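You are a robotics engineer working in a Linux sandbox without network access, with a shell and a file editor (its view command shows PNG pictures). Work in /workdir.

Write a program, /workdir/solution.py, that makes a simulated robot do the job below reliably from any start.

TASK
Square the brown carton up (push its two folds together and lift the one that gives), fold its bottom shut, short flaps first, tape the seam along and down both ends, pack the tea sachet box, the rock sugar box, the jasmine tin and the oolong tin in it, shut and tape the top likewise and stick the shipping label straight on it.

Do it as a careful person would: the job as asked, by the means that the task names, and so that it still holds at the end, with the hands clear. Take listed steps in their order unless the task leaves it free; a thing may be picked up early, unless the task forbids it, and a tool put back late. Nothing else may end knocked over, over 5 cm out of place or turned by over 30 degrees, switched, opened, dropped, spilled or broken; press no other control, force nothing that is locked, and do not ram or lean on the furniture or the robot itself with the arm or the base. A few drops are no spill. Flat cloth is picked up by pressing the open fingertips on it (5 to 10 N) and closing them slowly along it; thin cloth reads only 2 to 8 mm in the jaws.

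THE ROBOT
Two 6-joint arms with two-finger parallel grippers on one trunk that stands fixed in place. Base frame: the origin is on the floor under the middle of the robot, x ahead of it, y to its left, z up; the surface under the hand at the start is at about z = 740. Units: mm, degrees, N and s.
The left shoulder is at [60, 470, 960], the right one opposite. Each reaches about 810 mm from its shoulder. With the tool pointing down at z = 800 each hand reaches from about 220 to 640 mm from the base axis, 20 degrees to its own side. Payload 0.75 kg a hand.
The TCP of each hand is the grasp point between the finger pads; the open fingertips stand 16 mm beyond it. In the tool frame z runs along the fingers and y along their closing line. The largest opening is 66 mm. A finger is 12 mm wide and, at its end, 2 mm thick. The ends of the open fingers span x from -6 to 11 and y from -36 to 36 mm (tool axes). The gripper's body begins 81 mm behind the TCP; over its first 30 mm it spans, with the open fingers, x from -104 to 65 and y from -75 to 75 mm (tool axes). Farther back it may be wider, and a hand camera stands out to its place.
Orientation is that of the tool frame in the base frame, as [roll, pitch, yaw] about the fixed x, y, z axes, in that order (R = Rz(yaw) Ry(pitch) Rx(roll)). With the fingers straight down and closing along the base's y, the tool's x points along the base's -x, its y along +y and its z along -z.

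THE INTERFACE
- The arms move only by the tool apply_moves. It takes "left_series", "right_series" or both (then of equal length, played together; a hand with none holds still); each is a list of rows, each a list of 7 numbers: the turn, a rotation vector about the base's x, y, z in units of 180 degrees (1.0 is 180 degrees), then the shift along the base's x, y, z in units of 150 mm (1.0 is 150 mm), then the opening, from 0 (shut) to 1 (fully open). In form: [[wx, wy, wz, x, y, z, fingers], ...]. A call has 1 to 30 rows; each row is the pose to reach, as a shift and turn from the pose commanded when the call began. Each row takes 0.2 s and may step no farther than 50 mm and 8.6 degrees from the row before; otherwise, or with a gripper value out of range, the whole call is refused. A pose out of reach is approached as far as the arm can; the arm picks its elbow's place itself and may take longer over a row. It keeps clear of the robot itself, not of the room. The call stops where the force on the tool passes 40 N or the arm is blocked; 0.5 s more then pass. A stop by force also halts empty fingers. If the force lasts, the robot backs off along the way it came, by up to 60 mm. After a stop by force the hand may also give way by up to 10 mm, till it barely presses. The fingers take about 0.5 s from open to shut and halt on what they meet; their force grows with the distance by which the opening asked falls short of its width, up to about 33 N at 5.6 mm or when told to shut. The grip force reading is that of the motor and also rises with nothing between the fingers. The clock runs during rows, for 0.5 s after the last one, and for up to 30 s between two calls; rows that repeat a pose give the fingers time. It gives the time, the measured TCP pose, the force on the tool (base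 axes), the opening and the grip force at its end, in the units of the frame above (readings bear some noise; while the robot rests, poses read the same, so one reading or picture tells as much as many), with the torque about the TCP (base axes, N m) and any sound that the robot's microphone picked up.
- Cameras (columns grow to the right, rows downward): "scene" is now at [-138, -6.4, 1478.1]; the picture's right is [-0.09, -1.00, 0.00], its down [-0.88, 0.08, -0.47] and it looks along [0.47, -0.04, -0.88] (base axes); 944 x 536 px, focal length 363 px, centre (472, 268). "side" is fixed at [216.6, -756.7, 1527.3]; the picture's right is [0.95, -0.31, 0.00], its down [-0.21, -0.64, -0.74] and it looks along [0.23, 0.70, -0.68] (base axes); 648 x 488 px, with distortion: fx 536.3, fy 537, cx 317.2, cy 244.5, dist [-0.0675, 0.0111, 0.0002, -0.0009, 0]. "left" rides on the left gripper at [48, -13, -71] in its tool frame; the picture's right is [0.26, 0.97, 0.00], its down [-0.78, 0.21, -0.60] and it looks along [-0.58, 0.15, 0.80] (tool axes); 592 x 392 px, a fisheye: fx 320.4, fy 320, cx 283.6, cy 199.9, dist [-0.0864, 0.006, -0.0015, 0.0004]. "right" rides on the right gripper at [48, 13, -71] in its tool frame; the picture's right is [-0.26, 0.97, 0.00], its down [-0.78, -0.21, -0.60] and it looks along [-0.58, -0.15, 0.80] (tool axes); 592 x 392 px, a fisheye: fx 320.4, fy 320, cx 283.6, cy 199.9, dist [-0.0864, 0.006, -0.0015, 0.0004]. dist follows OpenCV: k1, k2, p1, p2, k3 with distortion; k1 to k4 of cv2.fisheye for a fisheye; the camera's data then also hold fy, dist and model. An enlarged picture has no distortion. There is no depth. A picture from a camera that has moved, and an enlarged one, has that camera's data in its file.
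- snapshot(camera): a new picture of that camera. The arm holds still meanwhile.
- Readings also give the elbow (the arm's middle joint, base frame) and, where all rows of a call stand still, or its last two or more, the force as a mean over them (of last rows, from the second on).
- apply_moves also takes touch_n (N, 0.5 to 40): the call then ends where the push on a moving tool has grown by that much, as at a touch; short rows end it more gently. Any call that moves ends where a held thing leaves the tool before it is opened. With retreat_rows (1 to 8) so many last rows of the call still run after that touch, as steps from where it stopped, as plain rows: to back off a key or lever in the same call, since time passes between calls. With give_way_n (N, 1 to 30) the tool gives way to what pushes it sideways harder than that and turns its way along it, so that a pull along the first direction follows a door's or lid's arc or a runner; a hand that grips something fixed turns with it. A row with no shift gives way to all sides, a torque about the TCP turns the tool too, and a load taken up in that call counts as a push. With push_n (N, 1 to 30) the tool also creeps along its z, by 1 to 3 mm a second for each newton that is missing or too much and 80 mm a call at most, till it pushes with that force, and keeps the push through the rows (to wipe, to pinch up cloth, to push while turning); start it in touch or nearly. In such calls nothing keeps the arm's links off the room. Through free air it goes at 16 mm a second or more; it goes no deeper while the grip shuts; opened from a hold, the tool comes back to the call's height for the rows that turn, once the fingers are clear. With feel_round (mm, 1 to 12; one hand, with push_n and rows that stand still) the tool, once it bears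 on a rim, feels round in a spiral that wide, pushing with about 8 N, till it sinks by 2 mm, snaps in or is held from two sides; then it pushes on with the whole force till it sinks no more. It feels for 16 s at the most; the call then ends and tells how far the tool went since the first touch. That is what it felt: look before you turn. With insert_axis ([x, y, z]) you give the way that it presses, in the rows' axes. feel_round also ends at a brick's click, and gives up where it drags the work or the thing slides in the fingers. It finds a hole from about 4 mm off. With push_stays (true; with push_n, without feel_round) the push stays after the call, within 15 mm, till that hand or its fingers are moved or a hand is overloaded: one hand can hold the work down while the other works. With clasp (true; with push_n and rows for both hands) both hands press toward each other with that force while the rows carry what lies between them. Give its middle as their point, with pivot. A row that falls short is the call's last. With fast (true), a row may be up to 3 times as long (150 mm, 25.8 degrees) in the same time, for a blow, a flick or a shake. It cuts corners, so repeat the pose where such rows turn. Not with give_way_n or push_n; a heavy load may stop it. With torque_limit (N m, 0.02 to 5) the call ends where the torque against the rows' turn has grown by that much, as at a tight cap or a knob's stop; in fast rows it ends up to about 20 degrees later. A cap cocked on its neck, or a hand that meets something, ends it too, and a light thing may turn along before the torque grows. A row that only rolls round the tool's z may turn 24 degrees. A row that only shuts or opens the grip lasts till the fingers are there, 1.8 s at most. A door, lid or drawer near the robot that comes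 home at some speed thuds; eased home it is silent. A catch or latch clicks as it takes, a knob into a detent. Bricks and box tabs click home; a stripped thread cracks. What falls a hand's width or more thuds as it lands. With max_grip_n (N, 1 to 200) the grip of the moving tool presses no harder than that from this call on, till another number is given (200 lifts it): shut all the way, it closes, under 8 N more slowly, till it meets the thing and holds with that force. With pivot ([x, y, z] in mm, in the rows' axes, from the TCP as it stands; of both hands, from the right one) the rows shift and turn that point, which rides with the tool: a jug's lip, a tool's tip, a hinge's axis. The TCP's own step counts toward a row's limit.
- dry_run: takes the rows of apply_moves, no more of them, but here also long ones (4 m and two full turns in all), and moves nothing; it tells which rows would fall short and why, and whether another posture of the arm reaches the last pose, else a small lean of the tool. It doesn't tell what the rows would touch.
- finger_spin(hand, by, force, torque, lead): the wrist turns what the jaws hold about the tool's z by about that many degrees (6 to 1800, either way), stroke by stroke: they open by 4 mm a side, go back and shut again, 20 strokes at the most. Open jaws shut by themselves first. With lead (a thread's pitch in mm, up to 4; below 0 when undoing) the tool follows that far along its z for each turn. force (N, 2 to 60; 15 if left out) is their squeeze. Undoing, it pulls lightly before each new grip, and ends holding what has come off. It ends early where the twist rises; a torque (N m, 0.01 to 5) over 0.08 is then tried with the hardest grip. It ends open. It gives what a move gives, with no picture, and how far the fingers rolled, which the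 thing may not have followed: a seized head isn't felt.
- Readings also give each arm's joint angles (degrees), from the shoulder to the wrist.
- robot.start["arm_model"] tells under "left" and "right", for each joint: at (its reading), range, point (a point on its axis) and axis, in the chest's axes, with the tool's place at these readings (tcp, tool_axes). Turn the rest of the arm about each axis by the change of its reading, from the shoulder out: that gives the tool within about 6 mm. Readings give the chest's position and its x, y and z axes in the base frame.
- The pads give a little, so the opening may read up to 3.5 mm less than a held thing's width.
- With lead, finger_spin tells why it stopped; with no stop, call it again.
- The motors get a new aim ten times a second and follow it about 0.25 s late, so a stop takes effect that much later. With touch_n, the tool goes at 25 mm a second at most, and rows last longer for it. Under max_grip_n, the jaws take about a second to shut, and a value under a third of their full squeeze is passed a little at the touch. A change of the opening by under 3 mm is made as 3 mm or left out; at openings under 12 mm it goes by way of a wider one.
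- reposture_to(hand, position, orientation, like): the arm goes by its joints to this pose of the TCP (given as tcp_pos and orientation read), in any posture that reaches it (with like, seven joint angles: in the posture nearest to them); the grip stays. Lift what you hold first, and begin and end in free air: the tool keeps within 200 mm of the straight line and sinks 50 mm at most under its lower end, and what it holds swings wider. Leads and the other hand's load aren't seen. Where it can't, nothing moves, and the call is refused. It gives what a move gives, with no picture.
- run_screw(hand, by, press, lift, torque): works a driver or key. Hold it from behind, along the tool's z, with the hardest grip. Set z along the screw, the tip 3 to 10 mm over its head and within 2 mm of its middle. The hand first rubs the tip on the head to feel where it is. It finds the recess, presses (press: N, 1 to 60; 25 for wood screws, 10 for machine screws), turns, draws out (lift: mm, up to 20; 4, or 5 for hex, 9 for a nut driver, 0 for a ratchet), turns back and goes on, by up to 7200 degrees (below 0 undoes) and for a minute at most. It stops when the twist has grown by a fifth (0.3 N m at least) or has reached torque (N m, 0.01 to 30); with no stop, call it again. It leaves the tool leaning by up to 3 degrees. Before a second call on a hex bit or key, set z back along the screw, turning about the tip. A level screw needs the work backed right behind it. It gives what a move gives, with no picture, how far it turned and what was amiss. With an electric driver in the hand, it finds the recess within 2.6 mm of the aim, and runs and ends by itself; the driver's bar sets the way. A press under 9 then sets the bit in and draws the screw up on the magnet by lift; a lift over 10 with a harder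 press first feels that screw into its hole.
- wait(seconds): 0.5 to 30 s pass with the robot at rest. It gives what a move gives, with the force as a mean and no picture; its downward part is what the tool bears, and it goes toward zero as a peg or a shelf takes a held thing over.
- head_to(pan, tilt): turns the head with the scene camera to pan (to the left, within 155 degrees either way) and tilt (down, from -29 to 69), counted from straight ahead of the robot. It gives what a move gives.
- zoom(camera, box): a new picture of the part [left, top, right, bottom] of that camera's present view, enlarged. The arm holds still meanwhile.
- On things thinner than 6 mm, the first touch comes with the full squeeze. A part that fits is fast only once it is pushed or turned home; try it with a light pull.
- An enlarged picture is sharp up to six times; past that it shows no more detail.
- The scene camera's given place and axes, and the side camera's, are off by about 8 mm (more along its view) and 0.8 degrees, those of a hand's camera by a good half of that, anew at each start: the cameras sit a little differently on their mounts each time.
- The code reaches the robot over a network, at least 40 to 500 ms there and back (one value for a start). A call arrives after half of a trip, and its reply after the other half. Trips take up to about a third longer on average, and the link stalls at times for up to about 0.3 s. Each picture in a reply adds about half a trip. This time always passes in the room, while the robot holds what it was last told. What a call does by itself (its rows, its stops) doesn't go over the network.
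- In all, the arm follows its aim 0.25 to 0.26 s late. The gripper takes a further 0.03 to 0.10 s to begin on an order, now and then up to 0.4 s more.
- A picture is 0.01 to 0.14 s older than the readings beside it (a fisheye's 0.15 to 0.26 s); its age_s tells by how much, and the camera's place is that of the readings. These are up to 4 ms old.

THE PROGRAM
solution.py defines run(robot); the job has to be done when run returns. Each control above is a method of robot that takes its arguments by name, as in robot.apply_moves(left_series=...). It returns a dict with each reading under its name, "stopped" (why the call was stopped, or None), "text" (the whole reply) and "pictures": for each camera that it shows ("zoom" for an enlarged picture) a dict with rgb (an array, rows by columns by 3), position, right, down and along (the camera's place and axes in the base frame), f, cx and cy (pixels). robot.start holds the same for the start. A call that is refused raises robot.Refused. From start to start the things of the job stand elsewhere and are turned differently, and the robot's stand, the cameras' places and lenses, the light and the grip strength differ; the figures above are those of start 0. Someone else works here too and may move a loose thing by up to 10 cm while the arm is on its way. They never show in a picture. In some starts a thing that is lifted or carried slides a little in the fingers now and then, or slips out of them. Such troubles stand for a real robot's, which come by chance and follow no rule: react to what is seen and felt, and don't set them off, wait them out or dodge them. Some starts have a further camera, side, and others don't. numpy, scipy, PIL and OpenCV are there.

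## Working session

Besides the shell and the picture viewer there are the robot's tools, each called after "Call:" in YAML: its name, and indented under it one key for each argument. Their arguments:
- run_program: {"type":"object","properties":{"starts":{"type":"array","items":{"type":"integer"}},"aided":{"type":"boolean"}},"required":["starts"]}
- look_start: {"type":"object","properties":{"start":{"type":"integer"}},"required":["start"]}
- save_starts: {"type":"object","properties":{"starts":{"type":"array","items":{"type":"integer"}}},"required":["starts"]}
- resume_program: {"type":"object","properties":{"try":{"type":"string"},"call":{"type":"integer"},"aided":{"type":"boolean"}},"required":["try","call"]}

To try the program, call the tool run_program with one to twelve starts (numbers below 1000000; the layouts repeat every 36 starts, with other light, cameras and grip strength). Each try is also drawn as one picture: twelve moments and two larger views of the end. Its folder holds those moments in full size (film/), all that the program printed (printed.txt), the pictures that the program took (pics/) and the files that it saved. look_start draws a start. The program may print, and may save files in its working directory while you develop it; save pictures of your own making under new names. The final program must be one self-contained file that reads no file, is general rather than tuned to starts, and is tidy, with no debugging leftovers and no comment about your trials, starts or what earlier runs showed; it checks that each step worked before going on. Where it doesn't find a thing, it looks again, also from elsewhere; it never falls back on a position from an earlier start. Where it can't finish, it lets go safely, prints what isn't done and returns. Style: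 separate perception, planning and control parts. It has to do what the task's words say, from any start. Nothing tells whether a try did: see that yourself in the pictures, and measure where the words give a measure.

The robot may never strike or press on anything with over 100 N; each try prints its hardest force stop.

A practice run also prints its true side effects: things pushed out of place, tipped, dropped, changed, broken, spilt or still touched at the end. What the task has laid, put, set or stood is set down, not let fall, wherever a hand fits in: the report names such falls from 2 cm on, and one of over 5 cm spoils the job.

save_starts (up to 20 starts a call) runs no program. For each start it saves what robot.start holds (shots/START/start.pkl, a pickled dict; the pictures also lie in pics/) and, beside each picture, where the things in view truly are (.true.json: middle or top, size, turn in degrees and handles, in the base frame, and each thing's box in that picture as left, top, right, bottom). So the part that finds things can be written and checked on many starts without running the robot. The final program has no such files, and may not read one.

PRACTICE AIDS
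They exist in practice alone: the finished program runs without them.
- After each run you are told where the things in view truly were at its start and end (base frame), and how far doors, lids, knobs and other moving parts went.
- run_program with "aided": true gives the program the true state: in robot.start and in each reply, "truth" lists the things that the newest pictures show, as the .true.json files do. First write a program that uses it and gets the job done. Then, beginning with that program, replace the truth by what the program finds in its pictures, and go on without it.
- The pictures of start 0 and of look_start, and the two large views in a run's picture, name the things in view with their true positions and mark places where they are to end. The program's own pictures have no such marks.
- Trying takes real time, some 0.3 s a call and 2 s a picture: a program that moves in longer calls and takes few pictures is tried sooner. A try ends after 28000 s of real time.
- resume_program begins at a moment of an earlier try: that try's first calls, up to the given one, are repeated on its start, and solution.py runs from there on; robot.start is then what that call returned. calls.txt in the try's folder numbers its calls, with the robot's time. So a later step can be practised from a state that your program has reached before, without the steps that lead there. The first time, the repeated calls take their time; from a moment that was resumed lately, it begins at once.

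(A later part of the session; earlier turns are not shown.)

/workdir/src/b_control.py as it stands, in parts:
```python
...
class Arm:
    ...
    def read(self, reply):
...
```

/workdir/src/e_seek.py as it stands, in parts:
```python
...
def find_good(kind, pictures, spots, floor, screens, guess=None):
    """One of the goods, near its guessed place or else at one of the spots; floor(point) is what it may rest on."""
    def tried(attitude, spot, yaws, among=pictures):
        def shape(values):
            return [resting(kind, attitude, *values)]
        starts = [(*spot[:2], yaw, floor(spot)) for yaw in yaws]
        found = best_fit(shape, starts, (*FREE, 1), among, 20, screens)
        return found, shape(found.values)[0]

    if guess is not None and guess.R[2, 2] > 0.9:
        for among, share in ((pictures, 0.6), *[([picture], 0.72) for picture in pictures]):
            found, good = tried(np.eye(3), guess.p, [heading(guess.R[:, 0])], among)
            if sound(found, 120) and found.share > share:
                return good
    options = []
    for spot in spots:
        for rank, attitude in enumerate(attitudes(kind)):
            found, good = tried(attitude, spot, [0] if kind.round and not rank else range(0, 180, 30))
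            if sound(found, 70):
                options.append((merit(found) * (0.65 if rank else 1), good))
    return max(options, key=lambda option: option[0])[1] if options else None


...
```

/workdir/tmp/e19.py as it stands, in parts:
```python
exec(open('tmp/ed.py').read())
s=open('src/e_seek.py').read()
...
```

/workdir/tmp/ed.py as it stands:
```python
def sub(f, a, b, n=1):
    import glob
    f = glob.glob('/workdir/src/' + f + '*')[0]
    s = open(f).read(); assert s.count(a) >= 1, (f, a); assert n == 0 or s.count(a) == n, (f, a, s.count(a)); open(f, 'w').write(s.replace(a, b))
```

```bash
cd /workdir && cat src/i_job.py
```

```text
# ======================================================================================
# The job: its steps
# ======================================================================================

# Where the carton may stand for each part of the work: values of x, of y and of its heading, the best ones first.
SQUARING_PLACES = (375, 395, 360), (0, -20, 20, 45, 70), (0, 10, -10, -20)
WORK_PLACES = (350, 370, 335, 320, 308), (-20, 0, -40, 20, -60, 45, 65), (142, 135, 152, 128, 161)
FLIP_PLACES = (350, 370, 330, 390, 310), (-20, 0, 20, 45), (85, 78, 92)
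FLIPPED_PLACES = (350, 370, 330, 305, 280), (-20, 0, 20, 45, 70), (90, 78, 66)
OPEN_PLACES = (340, 355, 370, 325), (25, 40, 10, 55, -10), (134, 142, 124)
LABEL_PLACES = (350, 370, 330, 310), (-20, 10, -50, 40, 65), (142, 130, 154, 115)
SETTING = 3  # seconds for which a crease is held bent, so that it springs back less


class Job(Crew):
    """Each step first looks at how things stand, so that it can be tried again; it raises Trouble if it fails."""

    def __init__(self, robot):
        super().__init__(robot)
        self.held = {}  # for each hand that carries something, its name and how it lies in the tool
        self.packed, self.pulled = [], []
        self.roller = None  # gives the right hand's goal for a station of the tape's run
        self.crowding = 0  # how far the goods may lie in the way, where the table is small

    def steps(self):
        return [('look the table over', self.survey), ('clear the goods out of the way', self.clear_table),
                ('square the carton up', self.square_up), ('stand it bottom up', self.stand_up),
                ('fold its bottom shut', self.shut_bottom), ('tape the bottom', self.tape),
                ('turn the carton upright', self.turn_over), ('open its top wide', self.splay),
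                ('pack the goods', self.pack), ('shut the top', self.shut_top), ('tape the top', self.tape),
                ('stick the label on', self.label), ('take the hands away', self.park)]

    def persist(self, step, tries=5):
        for left in reversed(range(tries)):
            try:
                return step()
            except Trouble:
                with contextlib.suppress(Trouble):
                    self.withdraw()
                if not left:
                    raise

    def withdraw(self):
        """Frees the hands after a mishap; only the tape gun and the label stay in theirs."""
        for hand in (RIGHT, LEFT):
            name, filled = self.held.get(hand, [None])[0], self.motion[hand].opening > 10
            if name in GOODS and filled:
                self.motion.feel(hand, -Z, 250, step=6)
            if name != LABEL and not (name == GUN and filled):
                self.held.pop(hand, None)
                self.loads.pop(hand, None)
            self.back_off(hand)

    def give_up(self):
        if self.held.get(RIGHT, [None])[0] == GUN:
            with contextlib.suppress(Trouble):
                self.persist(self.lay_gun_down, 2)
        with contextlib.suppress(Trouble):
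            self.park()

    def take(self, hand, name, held, balls):
        self.held[hand], self.loads[hand] = (name, held), balls

    def release(self, hand, opening):
        self.motion.grip(hand, opening, max_grip_n=200)
        self.held.pop(hand, None)
        self.loads.pop(hand, None)

    def check_width(self, hand, width, what, within=6):
        if abs(self.motion[hand].opening - width) > within:
            raise Trouble(f'the {hand} hand does not hold the {what}')

    def check_arrival(self, *hands, within=10):
        if any(np.linalg.norm(self.motion[hand].miss()) > within for hand in hands):
            raise Trouble('a hand was held back')

    # ---- The goods

    def unpacked(self):
        return [name for name in GOODS if name not in self.packed]

    def pick_up(self, hand, name, held):
        grasp = holding(self.world[name], held, FULL_OPENING)
        self.motion.go(hand, raised(grasp, 45))
        self.motion.settle(hand)
        self.motion.go(hand, grasp, step=10, free=False)
        self.check_arrival(hand)
        self.motion.grip(hand, 0, max_grip_n=12)
        self.check_width(hand, width_in(held), name)
        self.take(hand, name, held, cover([held]))
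        self.motion.shift(hand, Z * 62, step=15)

    def put_down(self, hand, goal):
        name, held = self.held[hand]
        self.motion.go(hand, raised(goal, 48))
        self.motion.go(hand, goal, step=8, free=False)
        self.check_width(hand, width_in(held), name)
        self.world[name] = Pose(self.motion[hand].p, goal.R).place(held)
        self.release(hand, min(width_in(held) + 9, FULL_OPENING))
        self.motion.shift(hand, Z * 52, step=15)

    def stow(self, name):
        hand, held, target = self.approach(name, partial(removals, self.world, name, self.crowding),
                                           lambda option: [carrying(option[0], self.world[name], *option[1:])])
        self.pick_up(hand, name, held)
        end = raised(holding(target, held), 2)
        self.motion.go(hand, raised(end, 60), step=18)
        self.put_down(hand, end)
        self.world[name] = target

    def drag(self, ways, force=6):
        """Sets the fingertips on what lies under them, and draws that along."""
        motion, pressed = self.motion, {}
        for hand, (_, first, *others), *_ in ways:
            motion.go(hand, raised(first, 14))
            if not motion.feel(hand, -Z, 24, point=HEEL):
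                raise Trouble('there is nothing under the fingers')
            level = (motion[hand].at(HEEL) - first.p - first.R @ HEEL)[2]
            pressed[hand] = [raised(goal, level)._replace(force=-Z * force) for goal in (first, *others)]
            motion.go(hand, pressed[hand][0], free=False)
        motion.move(pressed, step=10, turn=3, free=False)
        motion.move({hand: [motion.shifted(hand, Z * up, force=NO_FORCE) for up in (0, 50)] for hand in pressed}, step=15)

    def pull(self, name):
        shift, lean = self.approach(name, partial(pulls, self.world, name), lambda pull: [pulling(self.world[name], *pull)])
        self.drag([pulling(self.world[name], shift, lean)], min(7 + 4 * self.pulled.count(name), 15))
        self.pulled.append(name)
        self.world[name] = self.world[name]._replace(p=self.world[name].p + shift)

    def clear_table(self):
        """Brings the goods that are still to be packed to where they are handy but not in the way."""
        for _ in range(14):
            for name in self.take_stock(GUN, FEEDER, *self.unpacked()):
                self.locate(name)
            self.packed += [name for name in self.unpacked() if self.world.in_box(self.world[name].p)]
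            astray = [name for name in self.unpacked() if not is_stowed(self.world[name], self.crowding, 12)]
            if not astray:
                return
            astray.sort(key=lambda name: -self.world[name].p[1])
            if name := next((name for name in astray if any(removals(self.world, name, self.crowding))), None):
                self.stow(name)
            elif name := next((name for name in astray if any(pulls(self.world, name))), None):
                self.pull(name)
            elif isinstance(carton := self.world[CARTON], Box) and self.make_room(carton, astray[0]):
                continue
            else:
                self.crowding = min(self.crowding + 20, 60)
        raise Trouble('the goods are still in the way')

    def make_room(self, box, name):
        """Takes the carton away from one of the goods that has fallen beside it. Says whether it did."""
        def gap(place):
            return stacked(place.blocks()).distance(self.world.corners(name)).min()

        free = sorted(safe_places(self.world, box, (*WORK_PLACES[:2], [box.yaw])), key=gap, reverse=True)
        free = [place for place in free if gap(place) > gap(box) + 20]
        if gap(box) > 130 or not free:
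            return False
        self.inspect(self.lead_box(choose(free, lambda place: leading_ways(box, place, flap_grips(box)[0]),
                                          self.world.blocks(CARTON, *self.packed), 0.5)))
        return True

    # ---- Erecting the carton

    def square_up(self):
        self.clear_table()
        for height in (5.8, 6.5, 5.2, 7.3, 5.8, 8):
            if is_flat(self.inspect(loose=20)):
                self.bring_carton(SQUARING_PLACES, squaring_ways)
            else:
                self.nudge_back()
            if self.world[CARTON].opened > 78:
                return
            self.approach(CARTON, lambda: [None], lambda _: each_hand(beside_folds(self.world[CARTON], 14, 60)))
            tube = self.world[CARTON]
            if hold := self.push_folds(tube, height) if is_flat(tube) else self.meet_folds(tube):
                self.raise_fold(tube, *hold)
                self.world[CARTON] = tube.slid(SQUARING_SLIDE)._replace(opened=85)
        raise Trouble('the folds do not give')

    def nudge_back(self):
        """Pushes the opened carton back to the right, if it has slid too far for what is to follow."""
        tube = self.world[CARTON]
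        ways_for = squaring_ways if tube.opened <= 78 else partial(standing_ways, box=STANDING_PLACES[0])
        blocks = self.world.blocks(CARTON)
        if not rate_all(ways_for(tube), blocks) and (
                by := choose(range(0, 210, 30), lambda by: ways_for(tube.slid(-by)), blocks, 0.3, -1)):
            self.approach(CARTON, lambda: [None], lambda _: [nudging(self.world[CARTON], by)])
            self.motion.go(LEFT, *nudging(self.world[CARTON], by).goals[1:], step=10)
            self.inspect(self.world[CARTON].slid(-by))

    def span(self, tube):
        return (self.motion[LEFT].at(TOE) - self.motion[RIGHT].at(TOE)) @ tube.left

    def close_on_folds(self, tube, height):
        """The left fingertips stand on the table; the right ones, at this height, slide the carton up to them."""
        motion, arm = self.motion, self.motion[RIGHT]
        motion.together(beside_folds(tube, 10, 15))
        for hand in HANDS:
            motion.feel(hand, -Z, 25)
        tips = {hand: motion[hand].at(TOE) for hand in HANDS}
        motion.together({LEFT: at_fold(LEFT, tube, tips[LEFT], -Z * 4), RIGHT: at_fold(RIGHT, tube, tips[RIGHT] + Z * 11)},
                        free=False)
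        for inward in np.arange(0, 42, 3.5):
            motion.go(RIGHT, at_fold(RIGHT, tube, tips[RIGHT] + tube.left * inward + Z * height), free=False)
            miss = arm.miss(TOE)
            if self.span(tube) < 369 and miss @ tube.left > 4 or self.span(tube) < 355:
                break
            arm.steer(0.7 * (miss if self.span(tube) > 371 else Z * miss[2]))
        return {hand: tip + tube.left * (tube.left @ (motion[hand].at(TOE) - tip)) + Z * height * (hand == RIGHT)
                for hand, tip in tips.items()}

    def push_folds(self, tube, height):
        """Pushes the folds together and lifts the right one. If it gives, returns the foot and the hinge for raising it."""
        motion, left = self.motion, tube.left
        tips = self.close_on_folds(tube, height)

        def pushing(force):
            return {hand: at_fold(hand, tube, tips[hand], -left * OUTWARD[hand] * force - Z * 5 * (hand == LEFT))
                    for hand in HANDS}

        force = felt = 0
        while felt < 26 and force < 36 and self.span(tube) > 353:
            force += np.clip(28 - felt, 2, 8)
            motion.together(pushing(force), free=False)
            felt = (motion[LEFT].force - motion[RIGHT].force) @ left / 2
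        if self.span(tube) > 353:
            hinge = tips[RIGHT] + left * 150
            motion.go(RIGHT, on_arc(tube, hinge, 16, left * force), step=6, free=False)
            if self.span(tube) > 335:
                return motion[LEFT].at(TOE), hinge
        motion.move({hand: [motion.shifted(hand, by, force=NO_FORCE) for by in (Z * 0, Z * 25 + left * OUTWARD[hand] * 20)]
                     for hand in HANDS}, step=8)

    def meet_folds(self, tube):
        self.motion.together(beside_folds(tube, 14, 7))
        self.motion.together(beside_folds(tube, 2, 4), step=6, free=False)
        return tube.at(112, 5), tube.at(-112, 5)

    def raise_fold(self, tube, foot, hinge):
        """Raises the right fold, and bends the walls on so far that they spring back to square."""
        motion, left = self.motion, tube.left
        motion.together(*[raising_fold(tube, foot, hinge, angle) for angle in (24, 32, 45, 58, 70, 80) if angle > tube.opened],
                        step=8, free=False)
        motion.go(RIGHT, bending_on(tube, hinge, 92), step=8, free=False)
        motion.go(LEFT, motion.shifted(LEFT, left * 50 + Z * 5, force=NO_FORCE), step=6)
        motion.shift(LEFT, Z * 150 + left * 20)
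        motion.go(RIGHT, *[bending_on(tube, hinge, angle) for angle in (105, 120, 133, 142)], step=8, free=False)
        motion.rest(SETTING)
        motion.go(RIGHT, *[on_arc(tube, hinge, angle, up=(142 - angle) * 0.15) for angle in (130, 115, 100, 85)], step=8, free=False)
        motion.shift(RIGHT, Z * 60)

    def stand_up(self):
        """Tilts the carton up by its short flaps; that ends close to the robot, so it is then carried to its work place."""
        if isinstance(self.inspect(), Box):
            return
        self.square_up()
        box = self.approach(CARTON, lambda: STANDING_PLACES, lambda box: standing_ways(self.world[CARTON], box))
        motion, tube = self.motion, self.world[CARTON]
        place, _ = self.best_place(safe_places(self.world, box, WORK_PLACES), [
            lambda place, wish=wish: leading_ways(box, place, BY_BOTH_ENDS) + wish(place) for wish in BOTTOM_WISHES])
        poses, ways = standing_up(tube, box), leading_ways(box, place, BY_BOTH_ENDS)
        try:
            motion.together(pinching_ends(poses[0], 50, 68, 8))
            motion.together(pinching_ends(poses[0], 50), step=12, free=False)
            motion.together(*[pinching_ends(poses[0], opening) for opening in (12, 0, 0)], free=False)
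            for hand in HANDS:
                self.check_width(hand, BOARD, 'flap', 3)
            motion.together(*[pinching_ends(pose, 0) for pose in poses[1:]], step=16, turn=4.5, free=False)
            for hand, goals, *_ in ways:
                motion.grip(hand, 26)
                self.pinch(hand, goals[1]._replace(opening=26))
            self.lead(ways)
        except Trouble:
            self.withdraw()
        if not isinstance(self.inspect(place, box, tube), Box):
            raise Trouble('the carton does not stand')

    # ---- Moving the carton

    def best_place(self, candidates, wishes, getting_there=lambda place: []):
        """A place with room for the ways that the first wish gives, else the second, and so on; and that wish."""
        blocks = self.world.blocks(CARTON, *self.packed)
        for least, wish in itertools.product((0.55, 0), wishes):
            with contextlib.suppress(Unreachable):
< truncated lines 288-463 >
....shoved), step=9, free=False)
            self.world[name] = self.world[name]._replace(p=at_height(box.at(np.sign(berth.shoved) * 82), self.world[name].p[2]))
        motion.go(LEFT, goals[1]._replace(opening=None), goals[0]._replace(opening=None), step=18)

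    def shut_top(self):
        """The short flaps spring up, so the right hand's rail holds them down till the far long flap is over them."""
        if self.inspect(loose=15).is_shut:
            return
        if self.world[CARTON].far < 33:
            self.bring_carton(WORK_PLACES, *TOP_WISHES)
            self.fold_short_flaps(58)
        self.approach(CARTON, lambda: [None], lambda _: shutting_ways(self.world[CARTON]), *self.packed)
        motion, box = self.motion, self.world[CARTON]
        motion.go(LEFT, far_flap(box, box.far, 32))
        motion.go(RIGHT, railing(box, 105))
        motion.settle(RIGHT)
        motion.go(RIGHT, railing(box, 50), railing(box, 25, 3), railing(box, 15, 5), railing(box, 4, 7), step=8, free=False)
        motion.go(LEFT, *[far_flap(box, angle) for angle in np.linspace(box.far, 50, 5)], step=10, free=False)
        self.check_arrival(LEFT, within=24)
        motion.go(RIGHT, railing(box, 15, back=5), railing(box, 50, back=35), railing(box, 80, back=110), step=10)
        motion.go(LEFT, far_flap(box, 70), far_flap(box, 90, force=10), step=10, free=False)
        self.check_arrival(LEFT, within=24)
        self.world[CARTON] = box.folded(88, 88, 90, box.near)
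        self.begin(shutting_ways(box)[2:], CARTON, *self.packed)
        motion.go(RIGHT, near_flap(box, box.near, 35))
        motion.go(RIGHT, *[near_flap(box, angle) for angle in np.linspace(box.near, 70, 6)], near_flap(box, 90, force=10),
                  step=10, free=False)
        self.check_arrival(RIGHT, within=24)
        motion.together(*[{LEFT: far_flap(box, *station), RIGHT: near_flap(box, *station)} for station in LEAVING_FLAP], step=10)
        self.check_long_flaps(box, 47)

    # ---- The tape

    def take_gun(self):
        for _ in range(3):
            gun = self.locate(GUN)
            if any(rate(fetching(gun, *option), self.world.blocks(GUN))[0] > 0.2 for option in FETCHES):
                break
            self.return_gun()
        option = self.approach(GUN, lambda: FETCHES, lambda option: [fetching(self.world[GUN], *option)])
        motion, goals = self.motion, fetching(self.world[GUN], *option).goals
        for goal in goals[1:3]:
            motion.go(RIGHT, goal, step=12)
            motion.settle(RIGHT)
        self.check_arrival(RIGHT)
        motion.go(RIGHT, *[goals[2]._replace(opening=opening) for opening in (25, 0, 0)], free=False, max_grip_n=200)
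        self.check_width(RIGHT, 22, GUN, 4)
        self.take(RIGHT, GUN, GUN_HELD, gun_balls(GUN_HELD))
        motion.go(RIGHT, *goals[3:], step=15, free=False)

    def return_gun(self):
        """Brings a gun that lies awkwardly, as after a fall, back toward where it was first seen."""
        home = handy(self.first_seen[GUN], self.world.blocks(GUN))

        def way(option):
            return returning(self.world[GUN], home, *option)

        goals = way(self.approach(GUN, lambda: GUN_RETURNS, lambda option: [way(option)], enough=0.6)).goals
        self.motion.go(RIGHT, goals[1], step=12, free=False)
        self.motion.grip(RIGHT, 0, max_grip_n=200)
        self.check_width(RIGHT, 24, GUN, 8)
        self.motion.go(RIGHT, *goals[2:-1], step=12, turn=4, free=False)
        self.release(RIGHT, 44)
        self.motion.go(RIGHT, goals[-1], step=15)
        self.park()

    def gauge_gun(self):
        """Looks how the gun lies in the hand, as it can slide and turn there."""
        arm, held = self.motion[RIGHT], self.held[RIGHT][1]
        self.check_width(RIGHT, 22, GUN, 5)
        tool = Pose(arm.p, arm.R)
        pictures = self.sight.pictures(tool.at(*held.p), 190, [RIGHT])
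        held = find_gun_in_hand(pictures, tool, held, self.world.blocks(GUN)) or held
        self.take(RIGHT, GUN, held, gun_balls(held))
        return held

    def aim_gun(self, box, stations):
        """Makes up for the gun's turn in the hand as far as the arm can then still follow the stations."""
        held = self.gauge_gun()
        for share in (1, 0.7, 0.4, 0):
            self.roller = partial(rolling, box, eased(held, share))
            if self.motion.reaches({RIGHT: [self.roller(*station) for station in stations]}):
                return
        raise Unreachable('the tape gun has turned too far in the hand')

    def roll(self, stations, normal, force, sunk=0):
        """Runs the roller along a face and presses on it, making up for the tape's drag and the grip's give."""
        arm = self.motion[RIGHT]
        for station in stations:
            goal = self.roller(*station)
            for _ in range(3):
                self.motion.go(RIGHT, goal._replace(p=goal.p - normal * sunk, force=-normal * force),
                               step=6, turn=3.5, free=False)
                miss = arm.miss(goal.point)
                sunk = np.clip(sunk + 0.7 * miss @ normal, -8, 18)
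                arm.steer(0.7 * (miss - normal * (miss @ normal)))
                if np.linalg.norm(miss) < 7:
                    break
            if np.linalg.norm(miss) > 14:
                raise Trouble('the tape gun is off its track')
        return sunk

    def swing_gun(self, box, stations, trim):
        """Takes the roller through the air; of what was steered since the trim was taken, only the sideways part stays."""
        arm = self.motion[RIGHT]
        arm.steer(trim - arm.trim[0] + box.across * ((arm.trim[0] - trim) @ box.across))
        self.motion.go(RIGHT, *[self.roller(*station) for station in stations], step=8, turn=4, free=False)

    def tape(self):
        if RIGHT in self.held:
            self.park()
            self.lay_gun_down()
        if self.is_taped():
            return
        self.bring_carton(WORK_PLACES, *TAPING_WISHES)
        self.take_gun()
        motion, held = self.motion, self.gauge_gun()
        slant = self.approach(CARTON, lambda: SLANTS, lambda slant: taping_ways(self.world[CARTON], slant, held),
                              GUN, *self.packed, enough=0.45)
        box = self.world[CARTON]
        motion.go(LEFT, astride(box, 75))
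        motion.settle(LEFT)
        self.loads[LEFT] = NO_BALLS
        motion.go(LEFT, *[astride(box, *station) for station in PRESSING_FLAPS], step=8, free=False)
        self.check_arrival(LEFT, within=12)
        self.world[CARTON] = box.folded(90, 90, 90, 90)
        box = self.locate(CARTON)
        self.run_tape(box, slant)
        motion.go(LEFT, motion.shifted(LEFT, Z * 70, force=NO_FORCE), step=10)
        del self.loads[LEFT]
        self.begin([Way(RIGHT, [self.roller(-250, 110, 100)], bend=-1)], GUN)
        self.lay_gun_down()
        if not self.is_taped():
            raise Trouble('the tape does not run along the seam and down both ends')

    def is_taped(self):
        box = self.inspect(loose=(1, 1, 20, 20))
        near, = self.close_pictures(CARTON)
        if min(box.far, box.near) < 80 or not (tape_shown(near, box, 0) and tape_shown(near, box, 1)):
            return False
        options = itertools.product((35, 50), (0, 25, -25, 45), (0, 90, -90, 180))
        option = choose(options, lambda option: [Way(RIGHT, [viewing_end(box, *option)] * 2)], self.world.blocks())
        self.begin([Way(RIGHT, [viewing_end(box, *option)] * 2)])
        return tape_shown(self.sight.picture(self.sight.shot(RIGHT)), box, -1)

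    def run_tape(self, box, slant):
        """Up one end, along the seam and down the other end, where the tape is cut."""
        motion = self.motion
        trim = self.start_tape(box, slant)
        self.swing_gun(box, over_edge(slant), trim)
        self.aim_gun(box, from_edge(box))
        self.roll(over_edge(slant)[-1:], NO_FORCE, 0)
        sunk = self.roll(FIRST_HALF, Z, 7)
        motion.go(LEFT, motion.shifted(LEFT, Z * 45, force=NO_FORCE), step=10)
        motion.go(LEFT, motion.shifted(LEFT, box.across * 110 + Z * 10), beside_tape(box, 40))
        motion.go(LEFT, beside_tape(box, 2), beside_tape(box, 0, 12), step=8, free=False)
        self.roll(SECOND_HALF, Z, 7, sunk)
        self.swing_gun(box, OFF_EDGE, trim)
        sunk = self.roll(down_end(box), box.along, 6)
        motion.sounds.clear()
        for cut in CUTS:
            sunk = self.roll([cut], box.along, 4, sunk)
            if 'snap' in motion.sounds:
                break
        self.swing_gun(box, AFTER_END[:1], trim)
        motion.go(RIGHT, *[self.roller(*station) for station in AFTER_END[1:]])

    def start_tape(self, box, slant):
        """Rolls up the first end, harder each time, till the tape is heard to run. Returns the arm's trim in free air."""
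        motion, (off, near) = self.motion, before_end(slant)
        motion.go(RIGHT, *[rolling(box, self.held[RIGHT][1], *station) for station in (ABOVE_END, off)])
        for force in (6.5, 8, 9.5):
            self.aim_gun(box, [near, *up_end(slant), *over_edge(slant)])
            motion.go(RIGHT, self.roller(*near))
            motion.settle(RIGHT, within=2)
            trim = motion[RIGHT].trim[0]
            motion.sounds.clear()
            self.roll_up(box, slant, force)
            if 'rip' in motion.sounds:
                return trim
            self.swing_gun(box, [(-140, -15, slant), off], trim)
        raise Trouble('the tape does not stick')

    def roll_up(self, box, slant, force):
        """Rolls up the first end till the roller is close under the edge."""
        arm, sunk = self.motion[RIGHT], self.roll(up_end(slant)[:1], -box.along, force)
        wall = box.local(arm.at(arm.goal.point))[0]
        sunk = self.roll(up_end(slant)[1:], -box.along, force, sunk)
        for _ in range(3):
            along, _, up = box.local(arm.at(arm.goal.point))
            drop = roller_drop(slant, along - wall)
            if up - drop > -24:
                break
            sunk = self.roll([(-AT_END, drop - 17, slant)], -box.along, force, sunk)

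    def lay_gun_down(self):
        motion, place, held = self.motion, handy(self.world[GUN], self.world.blocks(GUN)), self.gauge_gun()

        def way(option):
            share, turn, lean, spin = option
            goals = raising(place._replace(R=rot(Z, turn) @ place.R), eased(held, share), lean, spin, 0)[::-1]
            return Way(RIGHT, goals + [raised(goals[-1], 75)._replace(opening=50)], gun_balls(held), -1)

        options = itertools.product((1, 0.6), (0, 8, -8, 18, -18), (16, 10), (-45, -25, -65))
        goals = way(option := choose(options, lambda option: [way(option)], self.world.blocks(GUN), 0.6)).goals
        self.begin([way(option)], GUN)
        motion.settle(RIGHT)
        motion.go(RIGHT, *goals[1:-1], step=15, free=False)
        motion.grip(RIGHT, 30)
        self.release(RIGHT, 50)
        motion.go(RIGHT, goals[-1], step=20)
        self.world[GUN] = place
        self.locate(GUN, [RIGHT])

    # ---- The label

    def label(self):
        motion, box = self.motion, self.inspect(loose=0.1)
        if RIGHT in self.held or not self.label_shown(box):
            if RIGHT not in self.held:
                self.take_label()
            self.lay_label()
            box = self.world[CARTON]
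        else:
            self.begin([dabbing_way(box)], CARTON, *self.packed)
            self.dab(box, (40, 0), (0, 0))
        self.dab(box, *DABS)
        motion.go(LEFT, motion.shifted(LEFT, Z * 80, force=NO_FORCE))
        box = self.inspect(loose=0.1)
        label = self.label_shown(box)
        if not label or abs(wrap(heading(label.R[:, 0]) - box.yaw)) > 6:
            raise Trouble('the label does not lie straight on the carton')

    def label_shown(self, box):
        return find_label(self.close_pictures(CARTON), label_on(box), 0.1)

    def take_label(self):
        world, blocks = self.world, self.world.blocks(CARTON, *self.packed)
        grips = [grip for grip in LABEL_GRIPS if rate(peeling_way(world, grip), blocks)[0] > 0]
        grips.sort(key=lambda grip: rate_all(labelling_ways(world, grip, world[CARTON]), blocks) <= 0.7)
        self.bring_carton(LABEL_PLACES, *[partial(labelling_ways, world, grip) for grip in grips or LABEL_GRIPS[:1]])
        grip = self.approach(FEEDER, lambda: LABEL_GRIPS, lambda grip: labelling_ways(world, grip, world[CARTON])[:2],
                             CARTON, *self.packed)
        motion, at = self.motion, partial(at_feeder, self.world[FEEDER], grip)
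        motion.go(RIGHT, at(-25, 3, 30))
        motion.settle(RIGHT)
        motion.go(RIGHT, at(13, -1, 30), step=10)
        motion.settle(RIGHT)
        motion.go(RIGHT, at(13, 3, 12), at(13, 9, 0), at(13, 9, 0), free=False, max_grip_n=200)
        self.check_width(RIGHT, 0, LABEL, 3.5)
        self.take(RIGHT, LABEL, grip, vec((0, 0, 45, 45), (0, 0, 80, 45)))
        motion.go(RIGHT, at(9, 20, 0), at(0, 60, 0), at(-20, 130, 0), step=8, free=False)

    def lay_label(self):
        """Lets the label's free end down first; the left hand holds that while the right one lets go."""
        motion, grip = self.motion, self.held[RIGHT][1]
        self.approach(CARTON, lambda: [None], lambda _: [laying_way(self.world[CARTON], grip)], *self.packed)
        box = self.world[CARTON]
        motion.go(RIGHT, laying(box, grip, *LAYING[0]))
        motion.settle(RIGHT)
        wanted = label_on(box, *LAYING[0], 35)
        found = find_label(self.close_pictures(CARTON), wanted, 8)
        self.held.pop(RIGHT)
        self.loads[RIGHT] = NO_BALLS
        if found is None:
            raise Trouble('the label is not in the hand')
        aim = offset_against(box, wanted, found)
        motion.go(RIGHT, laying(aim, grip, *LAYING[0]), step=6)
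        motion.go(RIGHT, *[laying(aim, grip, *station) for station in LAYING[1:]], step=6, free=False)
        self.begin([dabbing_way(box)], CARTON, *self.packed)
        self.dab(box, (40, 0), (0, 0))
        self.release(RIGHT, 10)
        motion.go(RIGHT, *[laying(aim, grip, *station, 10) for station in LEAVING_LABEL], step=8, free=False)
        self.park(RIGHT)

    def dab(self, box, *spots):
        """Presses on these spots of the label in turn, as wiping would push the carton along."""
        for spot in spots:
            lifted = raised(self.motion[LEFT].goal, 14)._replace(force=NO_FORCE)
            self.motion.go(LEFT, lifted, dabbing(box, *spot, 14))
            self.motion.go(LEFT, dabbing(box, *spot, 2), dabbing(box, *spot, 0, 6), step=6, free=False)


def run(robot):
    job = Job(robot)
    steps = job.steps()
    for index, (_, step) in enumerate(steps):
        try:
            job.persist(step)
        except (Trouble, ValueError) as trouble:
            job.give_up()
            print(f'Stopped, as {trouble}. Not done: ' + '; '.join(name for name, _ in steps[index:]))
            return
    print('The carton is packed, taped and labelled.')
```

```bash
cd /workdir && cat src/h_crew.py && sed -n 1,42p src/e_seek.py
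```

```text
# ======================================================================================
# The job: finding things and getting to them
# ======================================================================================

SURVEY = vec((10, -25, 130, 0, 35, -15), (65, -20, 130, -15, 30, -5), (30, -5, 115, -30, 30, -100),
             (60, 5, 80, -55, 75, -110), (70, 10, 125, -80, 50, 120), (55, 22, 105, -90, 45, 125),
             (45, 0, 105, 30, 25, 125), (20, -15, 120, 85, 35, 125))
TABLE_PARTS = (vec(450, 300, 760), 230), (vec(480, -430, 760), 230), (vec(370, -40, 760), 220)
UNSEEN = {'table things': block((150, -700, 700), (800, 700, 830)), LEAFLET: block((520, -400, 700), (900, 400, 1010))}


class Crew:
    """The arms and the cameras, with what is known of the things on the table."""

    def __init__(self, robot):
        self.motion = Motion(robot)
        self.sight = Sight(self.motion)
        self.world = World(UNSEEN)
        self.first_seen = {}
        self.loads = {}  # for each hand that is at work, the balls of what it carries

    def free_hands(self):
        return [hand for hand in HANDS if hand not in self.loads]

    def space(self, hand):
        other = self.motion[OTHER[hand]]
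        return Space(hand, [TABLE_TOP, *self.world.blocks()],
                     arm_balls(other.hand, other.q, other.opening, self.loads.get(other.hand, NO_BALLS)),
                     self.loads.get(hand, NO_BALLS))

    def travel(self, hand, q):
        arm = self.motion[hand]
        if np.abs(arm.plan_q - q).max() > 0.5:
            self.motion.follow(hand, self.space(hand).route(arm.plan_q, q, arm.goal.opening), 0.6 if hand in self.loads else 1)

    def park(self, *hands):
        for hand in hands or self.free_hands():
            self.travel(hand, PARKED)

    def begin(self, ways, *without):
        """Brings each hand to the start of its first way, in a posture from which it can follow that."""
        firsts = {way.hand: way for way in ways[::-1]}
        for hand, way in sorted(firsts.items()):
            q = rate(way, self.world.blocks(*without))[1]
            if q is None:
                raise Unreachable(f'there is no room for the {hand} arm')
            self.travel(hand, q)
            self.motion.go(hand, way.goals[0])
        return list(firsts)

    def calibrate(self):
        """Looks at the table from many sides, and learns from that how the joints and cameras truly sit."""
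        calibration = self.sight.calibration
        self.motion.call('head_to', pan=0, tilt=52)
        self.park()
        calibration.add(self.sight.shot())
        for part in ((vec(680, 0, 850), 200), *TABLE_PARTS):
            calibration.add(self.sight.enlarged(*part))
        for postures in (SURVEY, SURVEY + vec(-6, -5, 4, 10, 6, 20)):
            for hand in HANDS:
                for q in postures:
                    self.travel(hand, q)
                    calibration.add(self.sight.shot(hand))
                self.park(hand)
            if calibration.solve() < 2:
                break
        else:
            raise Trouble('the cameras could not be calibrated')
        for hand in HANDS:
            self.motion[hand].calibrate(calibration.offsets(hand))
        self.sight.balance()

    def survey(self):
        self.calibrate()
        self.world.table = find_table(self.sight.picture(self.sight.overview))
        self.world[LEAFLET] = find_leaflet(self.sight.calibration.cloud()) or UNSEEN[LEAFLET]
        unseen = self.world.pop('table things')
        missed = self.take_stock(GUN, FEEDER, CARTON, *GOODS)
        self.world['table things'] = unseen
        for name in dict.fromkeys((*missed, GUN)):
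            self.locate(name)
        del self.world['table things']
        self.first_seen = dict(self.world)

    def wide_pictures(self):
        return [self.sight.picture(self.sight.enlarged(*part)) for part in TABLE_PARTS]

    def take_stock(self, *names):
        """Looks where these things are now. Returns the names of those that weren't seen."""
        self.park()
        pictures = self.wide_pictures()
        return [name for name in names if not self.note(name, pictures)]

    def note(self, name, pictures, loose=0.1):
        found = self.world.seek(name, pictures, loose)
        if found is not None:
            self.world[name] = found
        return found is not None

    def close_pictures(self, name, hands=()):
        corners = self.world.corners(name)
        return self.sight.pictures(corners.mean(axis=0), np.ptp(corners, axis=0).max() / 2 + 60, hands)

    def looks_for(self, name, hands):
        """Pictures of where a thing was, then of the whole table, then from the hands at other places."""
        if name in self.world:
            yield self.close_pictures(name, hands)
        self.park()
        wide = self.wide_pictures()
        yield wide
        for hand in self.free_hands():
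            for q in SURVEY[::2]:
                if self.space(hand).clearance(q, FULL_OPENING) > MARGIN:
                    self.travel(hand, q)
                    yield [self.sight.picture(self.sight.shot(hand)), *wide]
            self.park(hand)

    def locate(self, name, hands=(), loose=0.1):
        if not any(self.note(name, pictures, loose) for pictures in self.looks_for(name, hands)):
            raise Trouble(f'the {name} is not to be found')
        return self.world[name]

    def inspect(self, *guesses, loose=5):
        """Takes the free hands away and looks at the carton, which may be in the state of any of the guesses."""
        self.world[CARTON] = guesses[0] if guesses else self.world[CARTON]
        self.park()
        if len(guesses) > 1:
            pictures = self.close_pictures(CARTON)
            found = [World({**self.world, CARTON: guess}, self.world.table).seek(CARTON, pictures, loose)
                     for guess in guesses]
            self.world[CARTON] = max(filter(None, found), default=guesses[0],
                                     key=lambda carton: merit(agreement(carton.blocks(), pictures)))
        return self.locate(CARTON, loose=loose)

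    def approach(self, name, options, ways_for, *without, enough=0.99):
        """Brings the hands to the start of the best option's ways, and makes sure that the thing is still there."""
        stays = False
        for _ in range(4):
            option = choose(options(), ways_for, self.world.blocks(name, *without), enough)
            hands = self.begin(ways_for(option), name, *without)
            if stays:
                return option
            before, begun = self.world.corners(name), [self.motion[hand].goal for hand in hands]
            self.locate(name, hands)
            stays = np.linalg.norm(self.world.corners(name)[:, None] - before, axis=2).min(axis=1).max() < 24
            if stays and all(is_close(self.motion[way.hand].goal, way.goals[0]) for way in ways_for(option)[:len(hands)]):
                return option
            stays = stays and not all(is_close(self.motion[hand].goal, goal) for hand, goal in zip(hands, begun))
        raise Trouble(f'the {name} does not stay in its place')

    def back_off(self, hand):
        """Takes a hand away from what it touches, by the freest of a few short ways. One without a load opens first."""
        arm = self.motion[hand]
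        arm.stay()
        ways = [-arm.R[:, 2], Z - arm.R[:, 2], Z]
        if hand in self.loads:
            ways.reverse()
        else:
            self.motion.grip(hand, min(arm.opening + 14, FULL_OPENING), max_grip_n=200)
        space = self.space(hand)

        def room(goal):
            return min(space.clearance(arm.plan(self.motion.cut({hand: [goal]}, 28, 5)[hand])[-1][1], arm.opening), MARGIN)

        ends, sideways = ([arm.goal._replace(p=arm.goal.p + unit(way) * reach) for reach in (90, 45) for way in each]
                          for each in (ways, [Z + X, Z + Y * OUTWARD[hand]]))
        ends = sorted((goal for goal in ends if self.motion.reaches({hand: [goal]})), key=room, reverse=True)
        for goal in ends[:1] + sideways + ends[1:]:
            with contextlib.suppress(Trouble):
                return self.motion.go(hand, goal, step=12)


# ======================================================================================
# Perception: finding the things
# ======================================================================================

FREE = 60, 60, 40  # the spread of a position and a heading that are hardly known


def sound(found, length):
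    return found is not None and found.share > 0.45 and found.length > length


def find_table(picture):
    """The outline of the table's top."""
    x, y = np.mgrid[200:900:10, -1000:800:10]
    white, card = picture.sample(np.stack([x, y, np.full(x.shape, TABLE)], axis=-1), 'white', 'card')
    labels = ndimage.label(ndimage.binary_opening(white + card > 0.4, iterations=2))[0]
    top = (labels == np.bincount(labels[labels > 0]).argmax()) & ndimage.binary_opening(white > 0.5, iterations=2)
    return cv2.convexHull(np.column_stack([x[top], y[top]]).astype(np.float32))


def find_leaflet(cloud):
    """The leaflet and the room behind it, from the landmarks that lie in one steep plane."""
    points = cloud[(np.abs(cloud - vec(700, 0, 900)) < vec(250, 600, 110)).all(axis=1)]
    if len(points) < 40:
        return None
    chance, face = np.random.default_rng(0), points[:0]
    for a, b, c in chance.choice(points, (200, 3)):
        normal = unit(np.cross(b - a, c - a) + 1e-9)
        near = points[np.abs((points - a) @ normal) < 5]
        face = near if len(near) > len(face) and abs(normal[0]) > 0.6 else face
    if len(face) < 30:
        return None
    middle = face.mean(axis=0)
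    normal = np.linalg.svd(face - middle, full_matrices=False)[2][2]
    R = frame(-normal * np.sign(normal[0]), Z)
    sides = np.percentile((face - middle) @ R[:, 1], (1, 99))
    middle += R[:, 1] * sides.mean() + R[:, 0] * (TABLE + 133 - middle[2]) / R[2, 0] - R[:, 2] * 60
    return Block(middle, R, vec(145, max(430 - np.ptp(sides) / 2, 215), 60))
```

```bash
cd /workdir && export OMP_NUM_THREADS=1 && python3 - <<'E'
exec(open('tmp/ed.py').read())
sub('e_seek', "(0.65 if rank else 1)", "(0.57 if rank else 1)")
E
grep -n "0.57 if" src/e_seek.py; ./bld.sh; (timeout 200 python3 mock.py 31 > tmp/mock31.txt 2>&1 &) ; timeout 200 python3 mock.py 2 > tmp/mock2.txt 2>&1; sleep 5; tail -n 12 tmp/mock31.txt tmp/mock2.txt
```

```text
62:                options.append((merit(found) * (0.57 if rank else 1), good))
==> tmp/mock31.txt <==
31 ok calls 602 rows 6879 cpu 68 shut_bottom/arms:-0 splay/arms:-8 shut_top/arms:-1  square(375,0,0)!0.5 stand_(350,-20,142) S150 turn_o(350,0,90) turn_o(350,0,85) slide splay(340,25,134) lead shut_t(370,-20,142) lead S142

==> tmp/mock2.txt <==
2 ok calls 643 rows 7508 cpu 93 shut_bottom/arms:-0 splay/arms:-8 shut_top/arms:-1  square(375,0,0)!0.5 stand_(350,-20,142) S150 turn_o(350,-20,90) turn_o(350,-20,85) slide splay(340,25,134) lead shut_t(370,-20,142) lead S150
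```

```bash
cd /workdir && sed -n 286,466p src/i_job.py
```

```text
        for least, wish in itertools.product((0.55, 0), wishes):
            with contextlib.suppress(Unreachable):
                return choose(candidates, lambda place: wish(place) + getting_there(place), blocks, 0.85, least), wish
        raise Unreachable('there is no place for the carton')

    def bring_carton(self, spots, *wishes):
        """Brings the carton to where the ways that are to follow have room, unless they have it already."""
        world, start = self.world, self.world[CARTON]
        blocks, safe = world.blocks(CARTON, *self.packed), safe_places(world, start, spots)
        mover = self.drag_flat if is_flat(start) else self.slide_box if start.is_shut else self.lead_box

        def ready(ways, room):
            return (world.footing(world[CARTON]) > min(0, *map(world.footing, safe)) - 12
                    and any(stands_at(world[CARTON], place, 30) for place in safe) and rate_all(ways, blocks) > room)

        if ready(wishes[0](start), 0.7):
            return
        place, wish = self.best_place(safe + [start] * ready([], 0), wishes, lambda place: (
            sliding_ways(start, place) if mover == self.slide_box and place is not start else []))
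        room = rate_all(wish(place), blocks)
        for share in (0.7, 0.7, 0.6, 0.45, 0.3, 0.15, 0):
            carton = world[CARTON]
            if ready(wish(carton), share * room):
                return
            with contextlib.suppress(Unreachable):
                carton = mover(place)
            self.inspect(carton, loose=0.1 if is_flat(carton) else 5)
        raise Trouble('the carton does not come along')

    def drag_flat(self, place):
        end, ways = self.approach(CARTON, lambda: itertools.islice(drags(self.world, place), 1), lambda option: option[1])
        self.drag(ways)
        return end

    def lead_box(self, place):
        grips = self.approach(CARTON, lambda: flap_grips(self.world[CARTON]),
                              lambda grips: leading_ways(self.world[CARTON], place, grips), *self.packed)
        ways = leading_ways(self.world[CARTON], place, grips)
        for hand, goals, *_ in ways:
            self.motion.go(hand, goals[0])
            self.pinch(hand, goals[1])
        self.lead(ways)
        return place

    def pinch(self, hand, goal):
        self.motion.go(hand, goal, step=12, free=False)
        self.check_arrival(hand)
        self.motion.go(hand, *[goal._replace(opening=opening) for opening in (12, 0, 0)], free=False, max_grip_n=200)
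        self.check_width(hand, BOARD, 'flap', 3)

    def lead(self, ways):
        """Moves the carton by the flaps that the hands hold, and lets go."""
        self.motion.move({hand: goals[2:-1] for hand, goals, *_ in ways}, step=12, turn=4, free=False)
        self.motion.move({hand: [goals[-2]._replace(opening=30)] * 2 for hand, goals, *_ in ways}, free=False)
        self.motion.move({hand: goals[-1:] for hand, goals, *_ in ways}, step=12)

    def slide_box(self, place):
        """Slides the shut carton between both hands."""
        self.approach(CARTON, lambda: [None], lambda _: sliding_ways(self.world[CARTON], place), *self.packed)
        motion, stations = self.motion, shifts(self.world[CARTON], place)
        motion.together(clasping(stations[0], 14, up=55))
        motion.together(clasping(stations[0], 14), step=14, free=False)
        self.check_arrival(*HANDS, within=15)
        motion.together(clasping(stations[0]), clasping(stations[0], 0, 6), step=5, free=False)
        motion.together(*[clasping(box, 0, 6, 4) for box in stations], clasping(place, 0, 6), step=14, turn=4, free=False)
        motion.together(clasping(place), clasping(place, 25), clasping(place, 30, up=70), step=10)
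        return place

    def turn_over(self):
        self.clear_table()
        if self.inspect().rim == UPRIGHT:
            return
        end, _ = self.best_place(safe_places(self.world, self.world[CARTON]._replace(rim=UPRIGHT), FLIPPED_PLACES), [
            lambda end: flipping_ways(end._replace(x=350, y=0), end)])
        self.bring_carton(FLIP_PLACES, lambda box: flipping_ways(box, end))
        self.approach(CARTON, lambda: [None], lambda _: flipping_ways(self.world[CARTON], end))
        motion, start = self.motion, self.world[CARTON]
        try:
            motion.together(flipping(start, 90, 25, up=20), flipping(start, 90, 20))
            motion.settle(*HANDS)
            motion.together(flipping(start, 90), flipping(start, 90, 0, 8), step=5, free=False)
            motion.together(*turning_over(start, end, 8), flipping(end, -90, 0, 8), step=14, turn=5, free=False)
            motion.together(flipping(end, -90), flipping(end, -90, 25), step=6)
            motion.together(flipping(end, -90, 60, up=150))
        except Trouble:
            self.withdraw()
        box = self.inspect(end.folded(0, 0, 0, 0)._replace(rim=UPRIGHT))
        if tape_shown(*self.close_pictures(CARTON), box._replace(rim=ON_FLAPS), 0):
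            self.inspect(start._replace(x=box.x, y=box.y, yaw=box.yaw))
            raise Trouble('the carton was not turned over')

    # ---- The flaps

    def fold_short_flaps(self, rest):
        self.approach(CARTON, lambda: [None], lambda _: short_flap_ways(self.world[CARTON]), *self.packed)
        motion, box = self.motion, self.world[CARTON]
        motion.together(*[at_short_flap(box, *station) for station in SHORT_START])
        deep = SHORT_OVERBEND if box.rim == ON_FLAPS else ()
        motion.together(*[at_short_flap(box, *station) for station in (*SHORT_FOLD, *deep)], step=8, free=False)
        motion.rest(SETTING)
        motion.together(*[at_short_flap(box, *station) for station in SHORT_LEAVE], step=12)
        box = self.inspect(box._replace(left=rest, right=rest), loose=(20, 20, 5, 5))
        if min(box.left, box.right) < rest - 25:
            raise Trouble('a short flap is not folded in')

    def shut_bottom(self):
        if self.inspect(loose=15).is_shut:
            return
        self.bring_carton(WORK_PLACES, *BOTTOM_WISHES)
        if min(self.world[CARTON].flaps[:2]) < 80:
            self.fold_short_flaps(88)
        self.approach(CARTON, lambda: [None], lambda _: long_flap_ways(self.world[CARTON]))
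        motion, box = self.motion, self.world[CARTON]
        motion.together(at_long_flaps(box, 0, 25))
        for angle in (15, 30, 45, 60, 75, 90, 100):
            motion.together(at_long_flaps(box, angle), step=8, free=False)
            self.check_arrival(*HANDS, within=30)
        motion.rest(SETTING)
        motion.together(*[at_long_flaps(box, *station) for station in LEAVING_FLAP], step=10)
        self.check_long_flaps(box, 53)

    def check_long_flaps(self, box, rest):
        if not self.inspect(box.folded(88, 88, rest, rest), loose=(1, 1, 20, 20)).is_shut:
            raise Trouble('a long flap is not folded in')

    def splay(self):
        """Bends the long flaps outward, so that a hand fits between them."""
        box = self.inspect(loose=15)
        if all(is_splayed(box, hand) for hand in HANDS):
            return
        self.bring_carton(OPEN_PLACES, lambda box: splaying_ways(box) + packing_ways(box._replace(near=-45)), splaying_ways)
        self.approach(CARTON, lambda: [None], lambda _: splaying_ways(self.world[CARTON]), *self.packed)
        box = self.world[CARTON]
        self.motion.move({hand: goals[:2] for hand, goals, *_ in splaying_ways(box)}, step=12)
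        self.motion.move({hand: goals[2:] for hand, goals, *_ in splaying_ways(box)}, step=9)
        box = self.inspect(box._replace(far=-45, near=-45), loose=(5, 5, 20, 20))
        if not all(is_splayed(box, hand) for hand in HANDS):
            raise Trouble('a long flap is not bent out')

    def pack(self):
        """The right hand holds the light carton by a flap while the left one fills it."""
        self.splay()
        self.clear_table()
        self.bring_carton(OPEN_PLACES, packing_ways)
        self.approach(CARTON, lambda: [None], lambda _: packing_ways(self.world[CARTON])[:1], *self.packed)
        self.motion.go(RIGHT, steadying(self.world[CARTON], 50, 76))
        self.pinch(RIGHT, steadying(self.world[CARTON], 50))
        self.loads[RIGHT] = NO_BALLS
        self.locate(CARTON, loose=3)
        for name in self.unpacked():
            self.put_in(name, BERTHS[name])
        self.release(RIGHT, 40)
        self.motion.go(RIGHT, backed(self.motion[RIGHT].goal, 70), step=14)
        self.check_contents()

    def check_contents(self):
        """What doesn't show in the carton may be hidden by its walls, so it only counts as left out if it is seen elsewhere."""
        self.inspect()
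        picture, = self.close_pictures(CARTON)
        self.take_stock(*[name for name, kind in GOODS.items()
                          if not any(map(self.world.in_box, picture.patches(kind.paint, FLOOR + 2 * kind.half[2], 150)))])
        self.packed = [name for name in GOODS if self.world.in_box(self.world[name].p)]
        if self.unpacked():
            raise Trouble(f'the {self.unpacked()[0]} is not in the carton')

    def put_in(self, name, berth):
        motion, box = self.motion, self.world[CARTON]
        held = self.approach(name, lambda: grasps(self.world[name], [berth.lean]),
                             lambda held: [picking(LEFT, self.world[name], held)._replace(bend=1)])
        self.pick_up(LEFT, name, held)
        goals = setting_in(box, held, berth)
        self.begin([Way(LEFT, goals, bend=1)], CARTON, *GOODS)
        motion.go(LEFT, goals[1], step=18)
        motion.settle(LEFT)
        self.put_down(LEFT, goals[-1])
        self.packed.append(name)
        if berth.shoved:
            motion.go(LEFT, *shoving(box, berth.shoved), step=9, free=False)
            self.world[name] = self.world[name]._replace(p=at_height(box.at(np.sign(berth.shoved) * 82), self.world[name].p[2]))
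        motion.go(LEFT, goals[1]._replace(opening=None), goals[0]._replace(opening=None), step=18)
```

```bash
cd /workdir && ls -d runs/11[0-2]_* | tail -40 | while read d; do f=$(ls -tr $d/pics 2>/dev/null | head -1); echo "$d $(stat -c %y $d/pics/$f 2>/dev/null | cut -c12-19) $(stat -c %y $d/film.png | cut -c12-19) $(wc -l < $d/calls.txt) $(ls $d/pics | wc -l)"; done; python3 -m pyflakes solution.py 2>&1 | head; awk 'length>130' solution.py | wc -l; awk '{ if (length>m) m=length } END {print m}' solution.py; wc solution.py; grep -n "Refused" solution.py; grep -n -i "trial\|start 0\|earlier run\|debug\|truth\|print(" solution.py
```

```text
runs/110_start9 00:00:00 00:00:00 275 8
runs/111_start9 00:00:00 00:00:00 275 8
runs/112_start110 00:00:00 00:00:00 748 314
runs/112_start115 00:00:00 00:00:00 525 258
runs/112_start116 00:00:00 00:00:00 1005 388
runs/112_start122 00:00:00 00:00:00 1146 434
runs/112_start127 00:00:00 00:00:00 1137 432
runs/112_start130 00:00:00 00:00:00 1175 518
runs/112_start132 00:00:00 00:00:00 1348 498
runs/112_start133 00:00:00 00:00:00 201 124
runs/112_start135 00:00:00 00:00:00 948 372
runs/112_start136 00:00:00 00:00:00 997 374
runs/112_start140 00:00:00 00:00:00 995 370
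runs/112_start141 00:00:00 00:00:00 1079 406
python3.13: No module named pyflakes
4
136
  2944  16791 141111 solution.py
349:        except self.robot.Refused as refusal:
2942:            print(f'Stopped, as {trouble}. Not done: ' + '; '.join(name for name, _ in steps[index:]))
2944:    print('The carton is packed, taped and labelled.')
```

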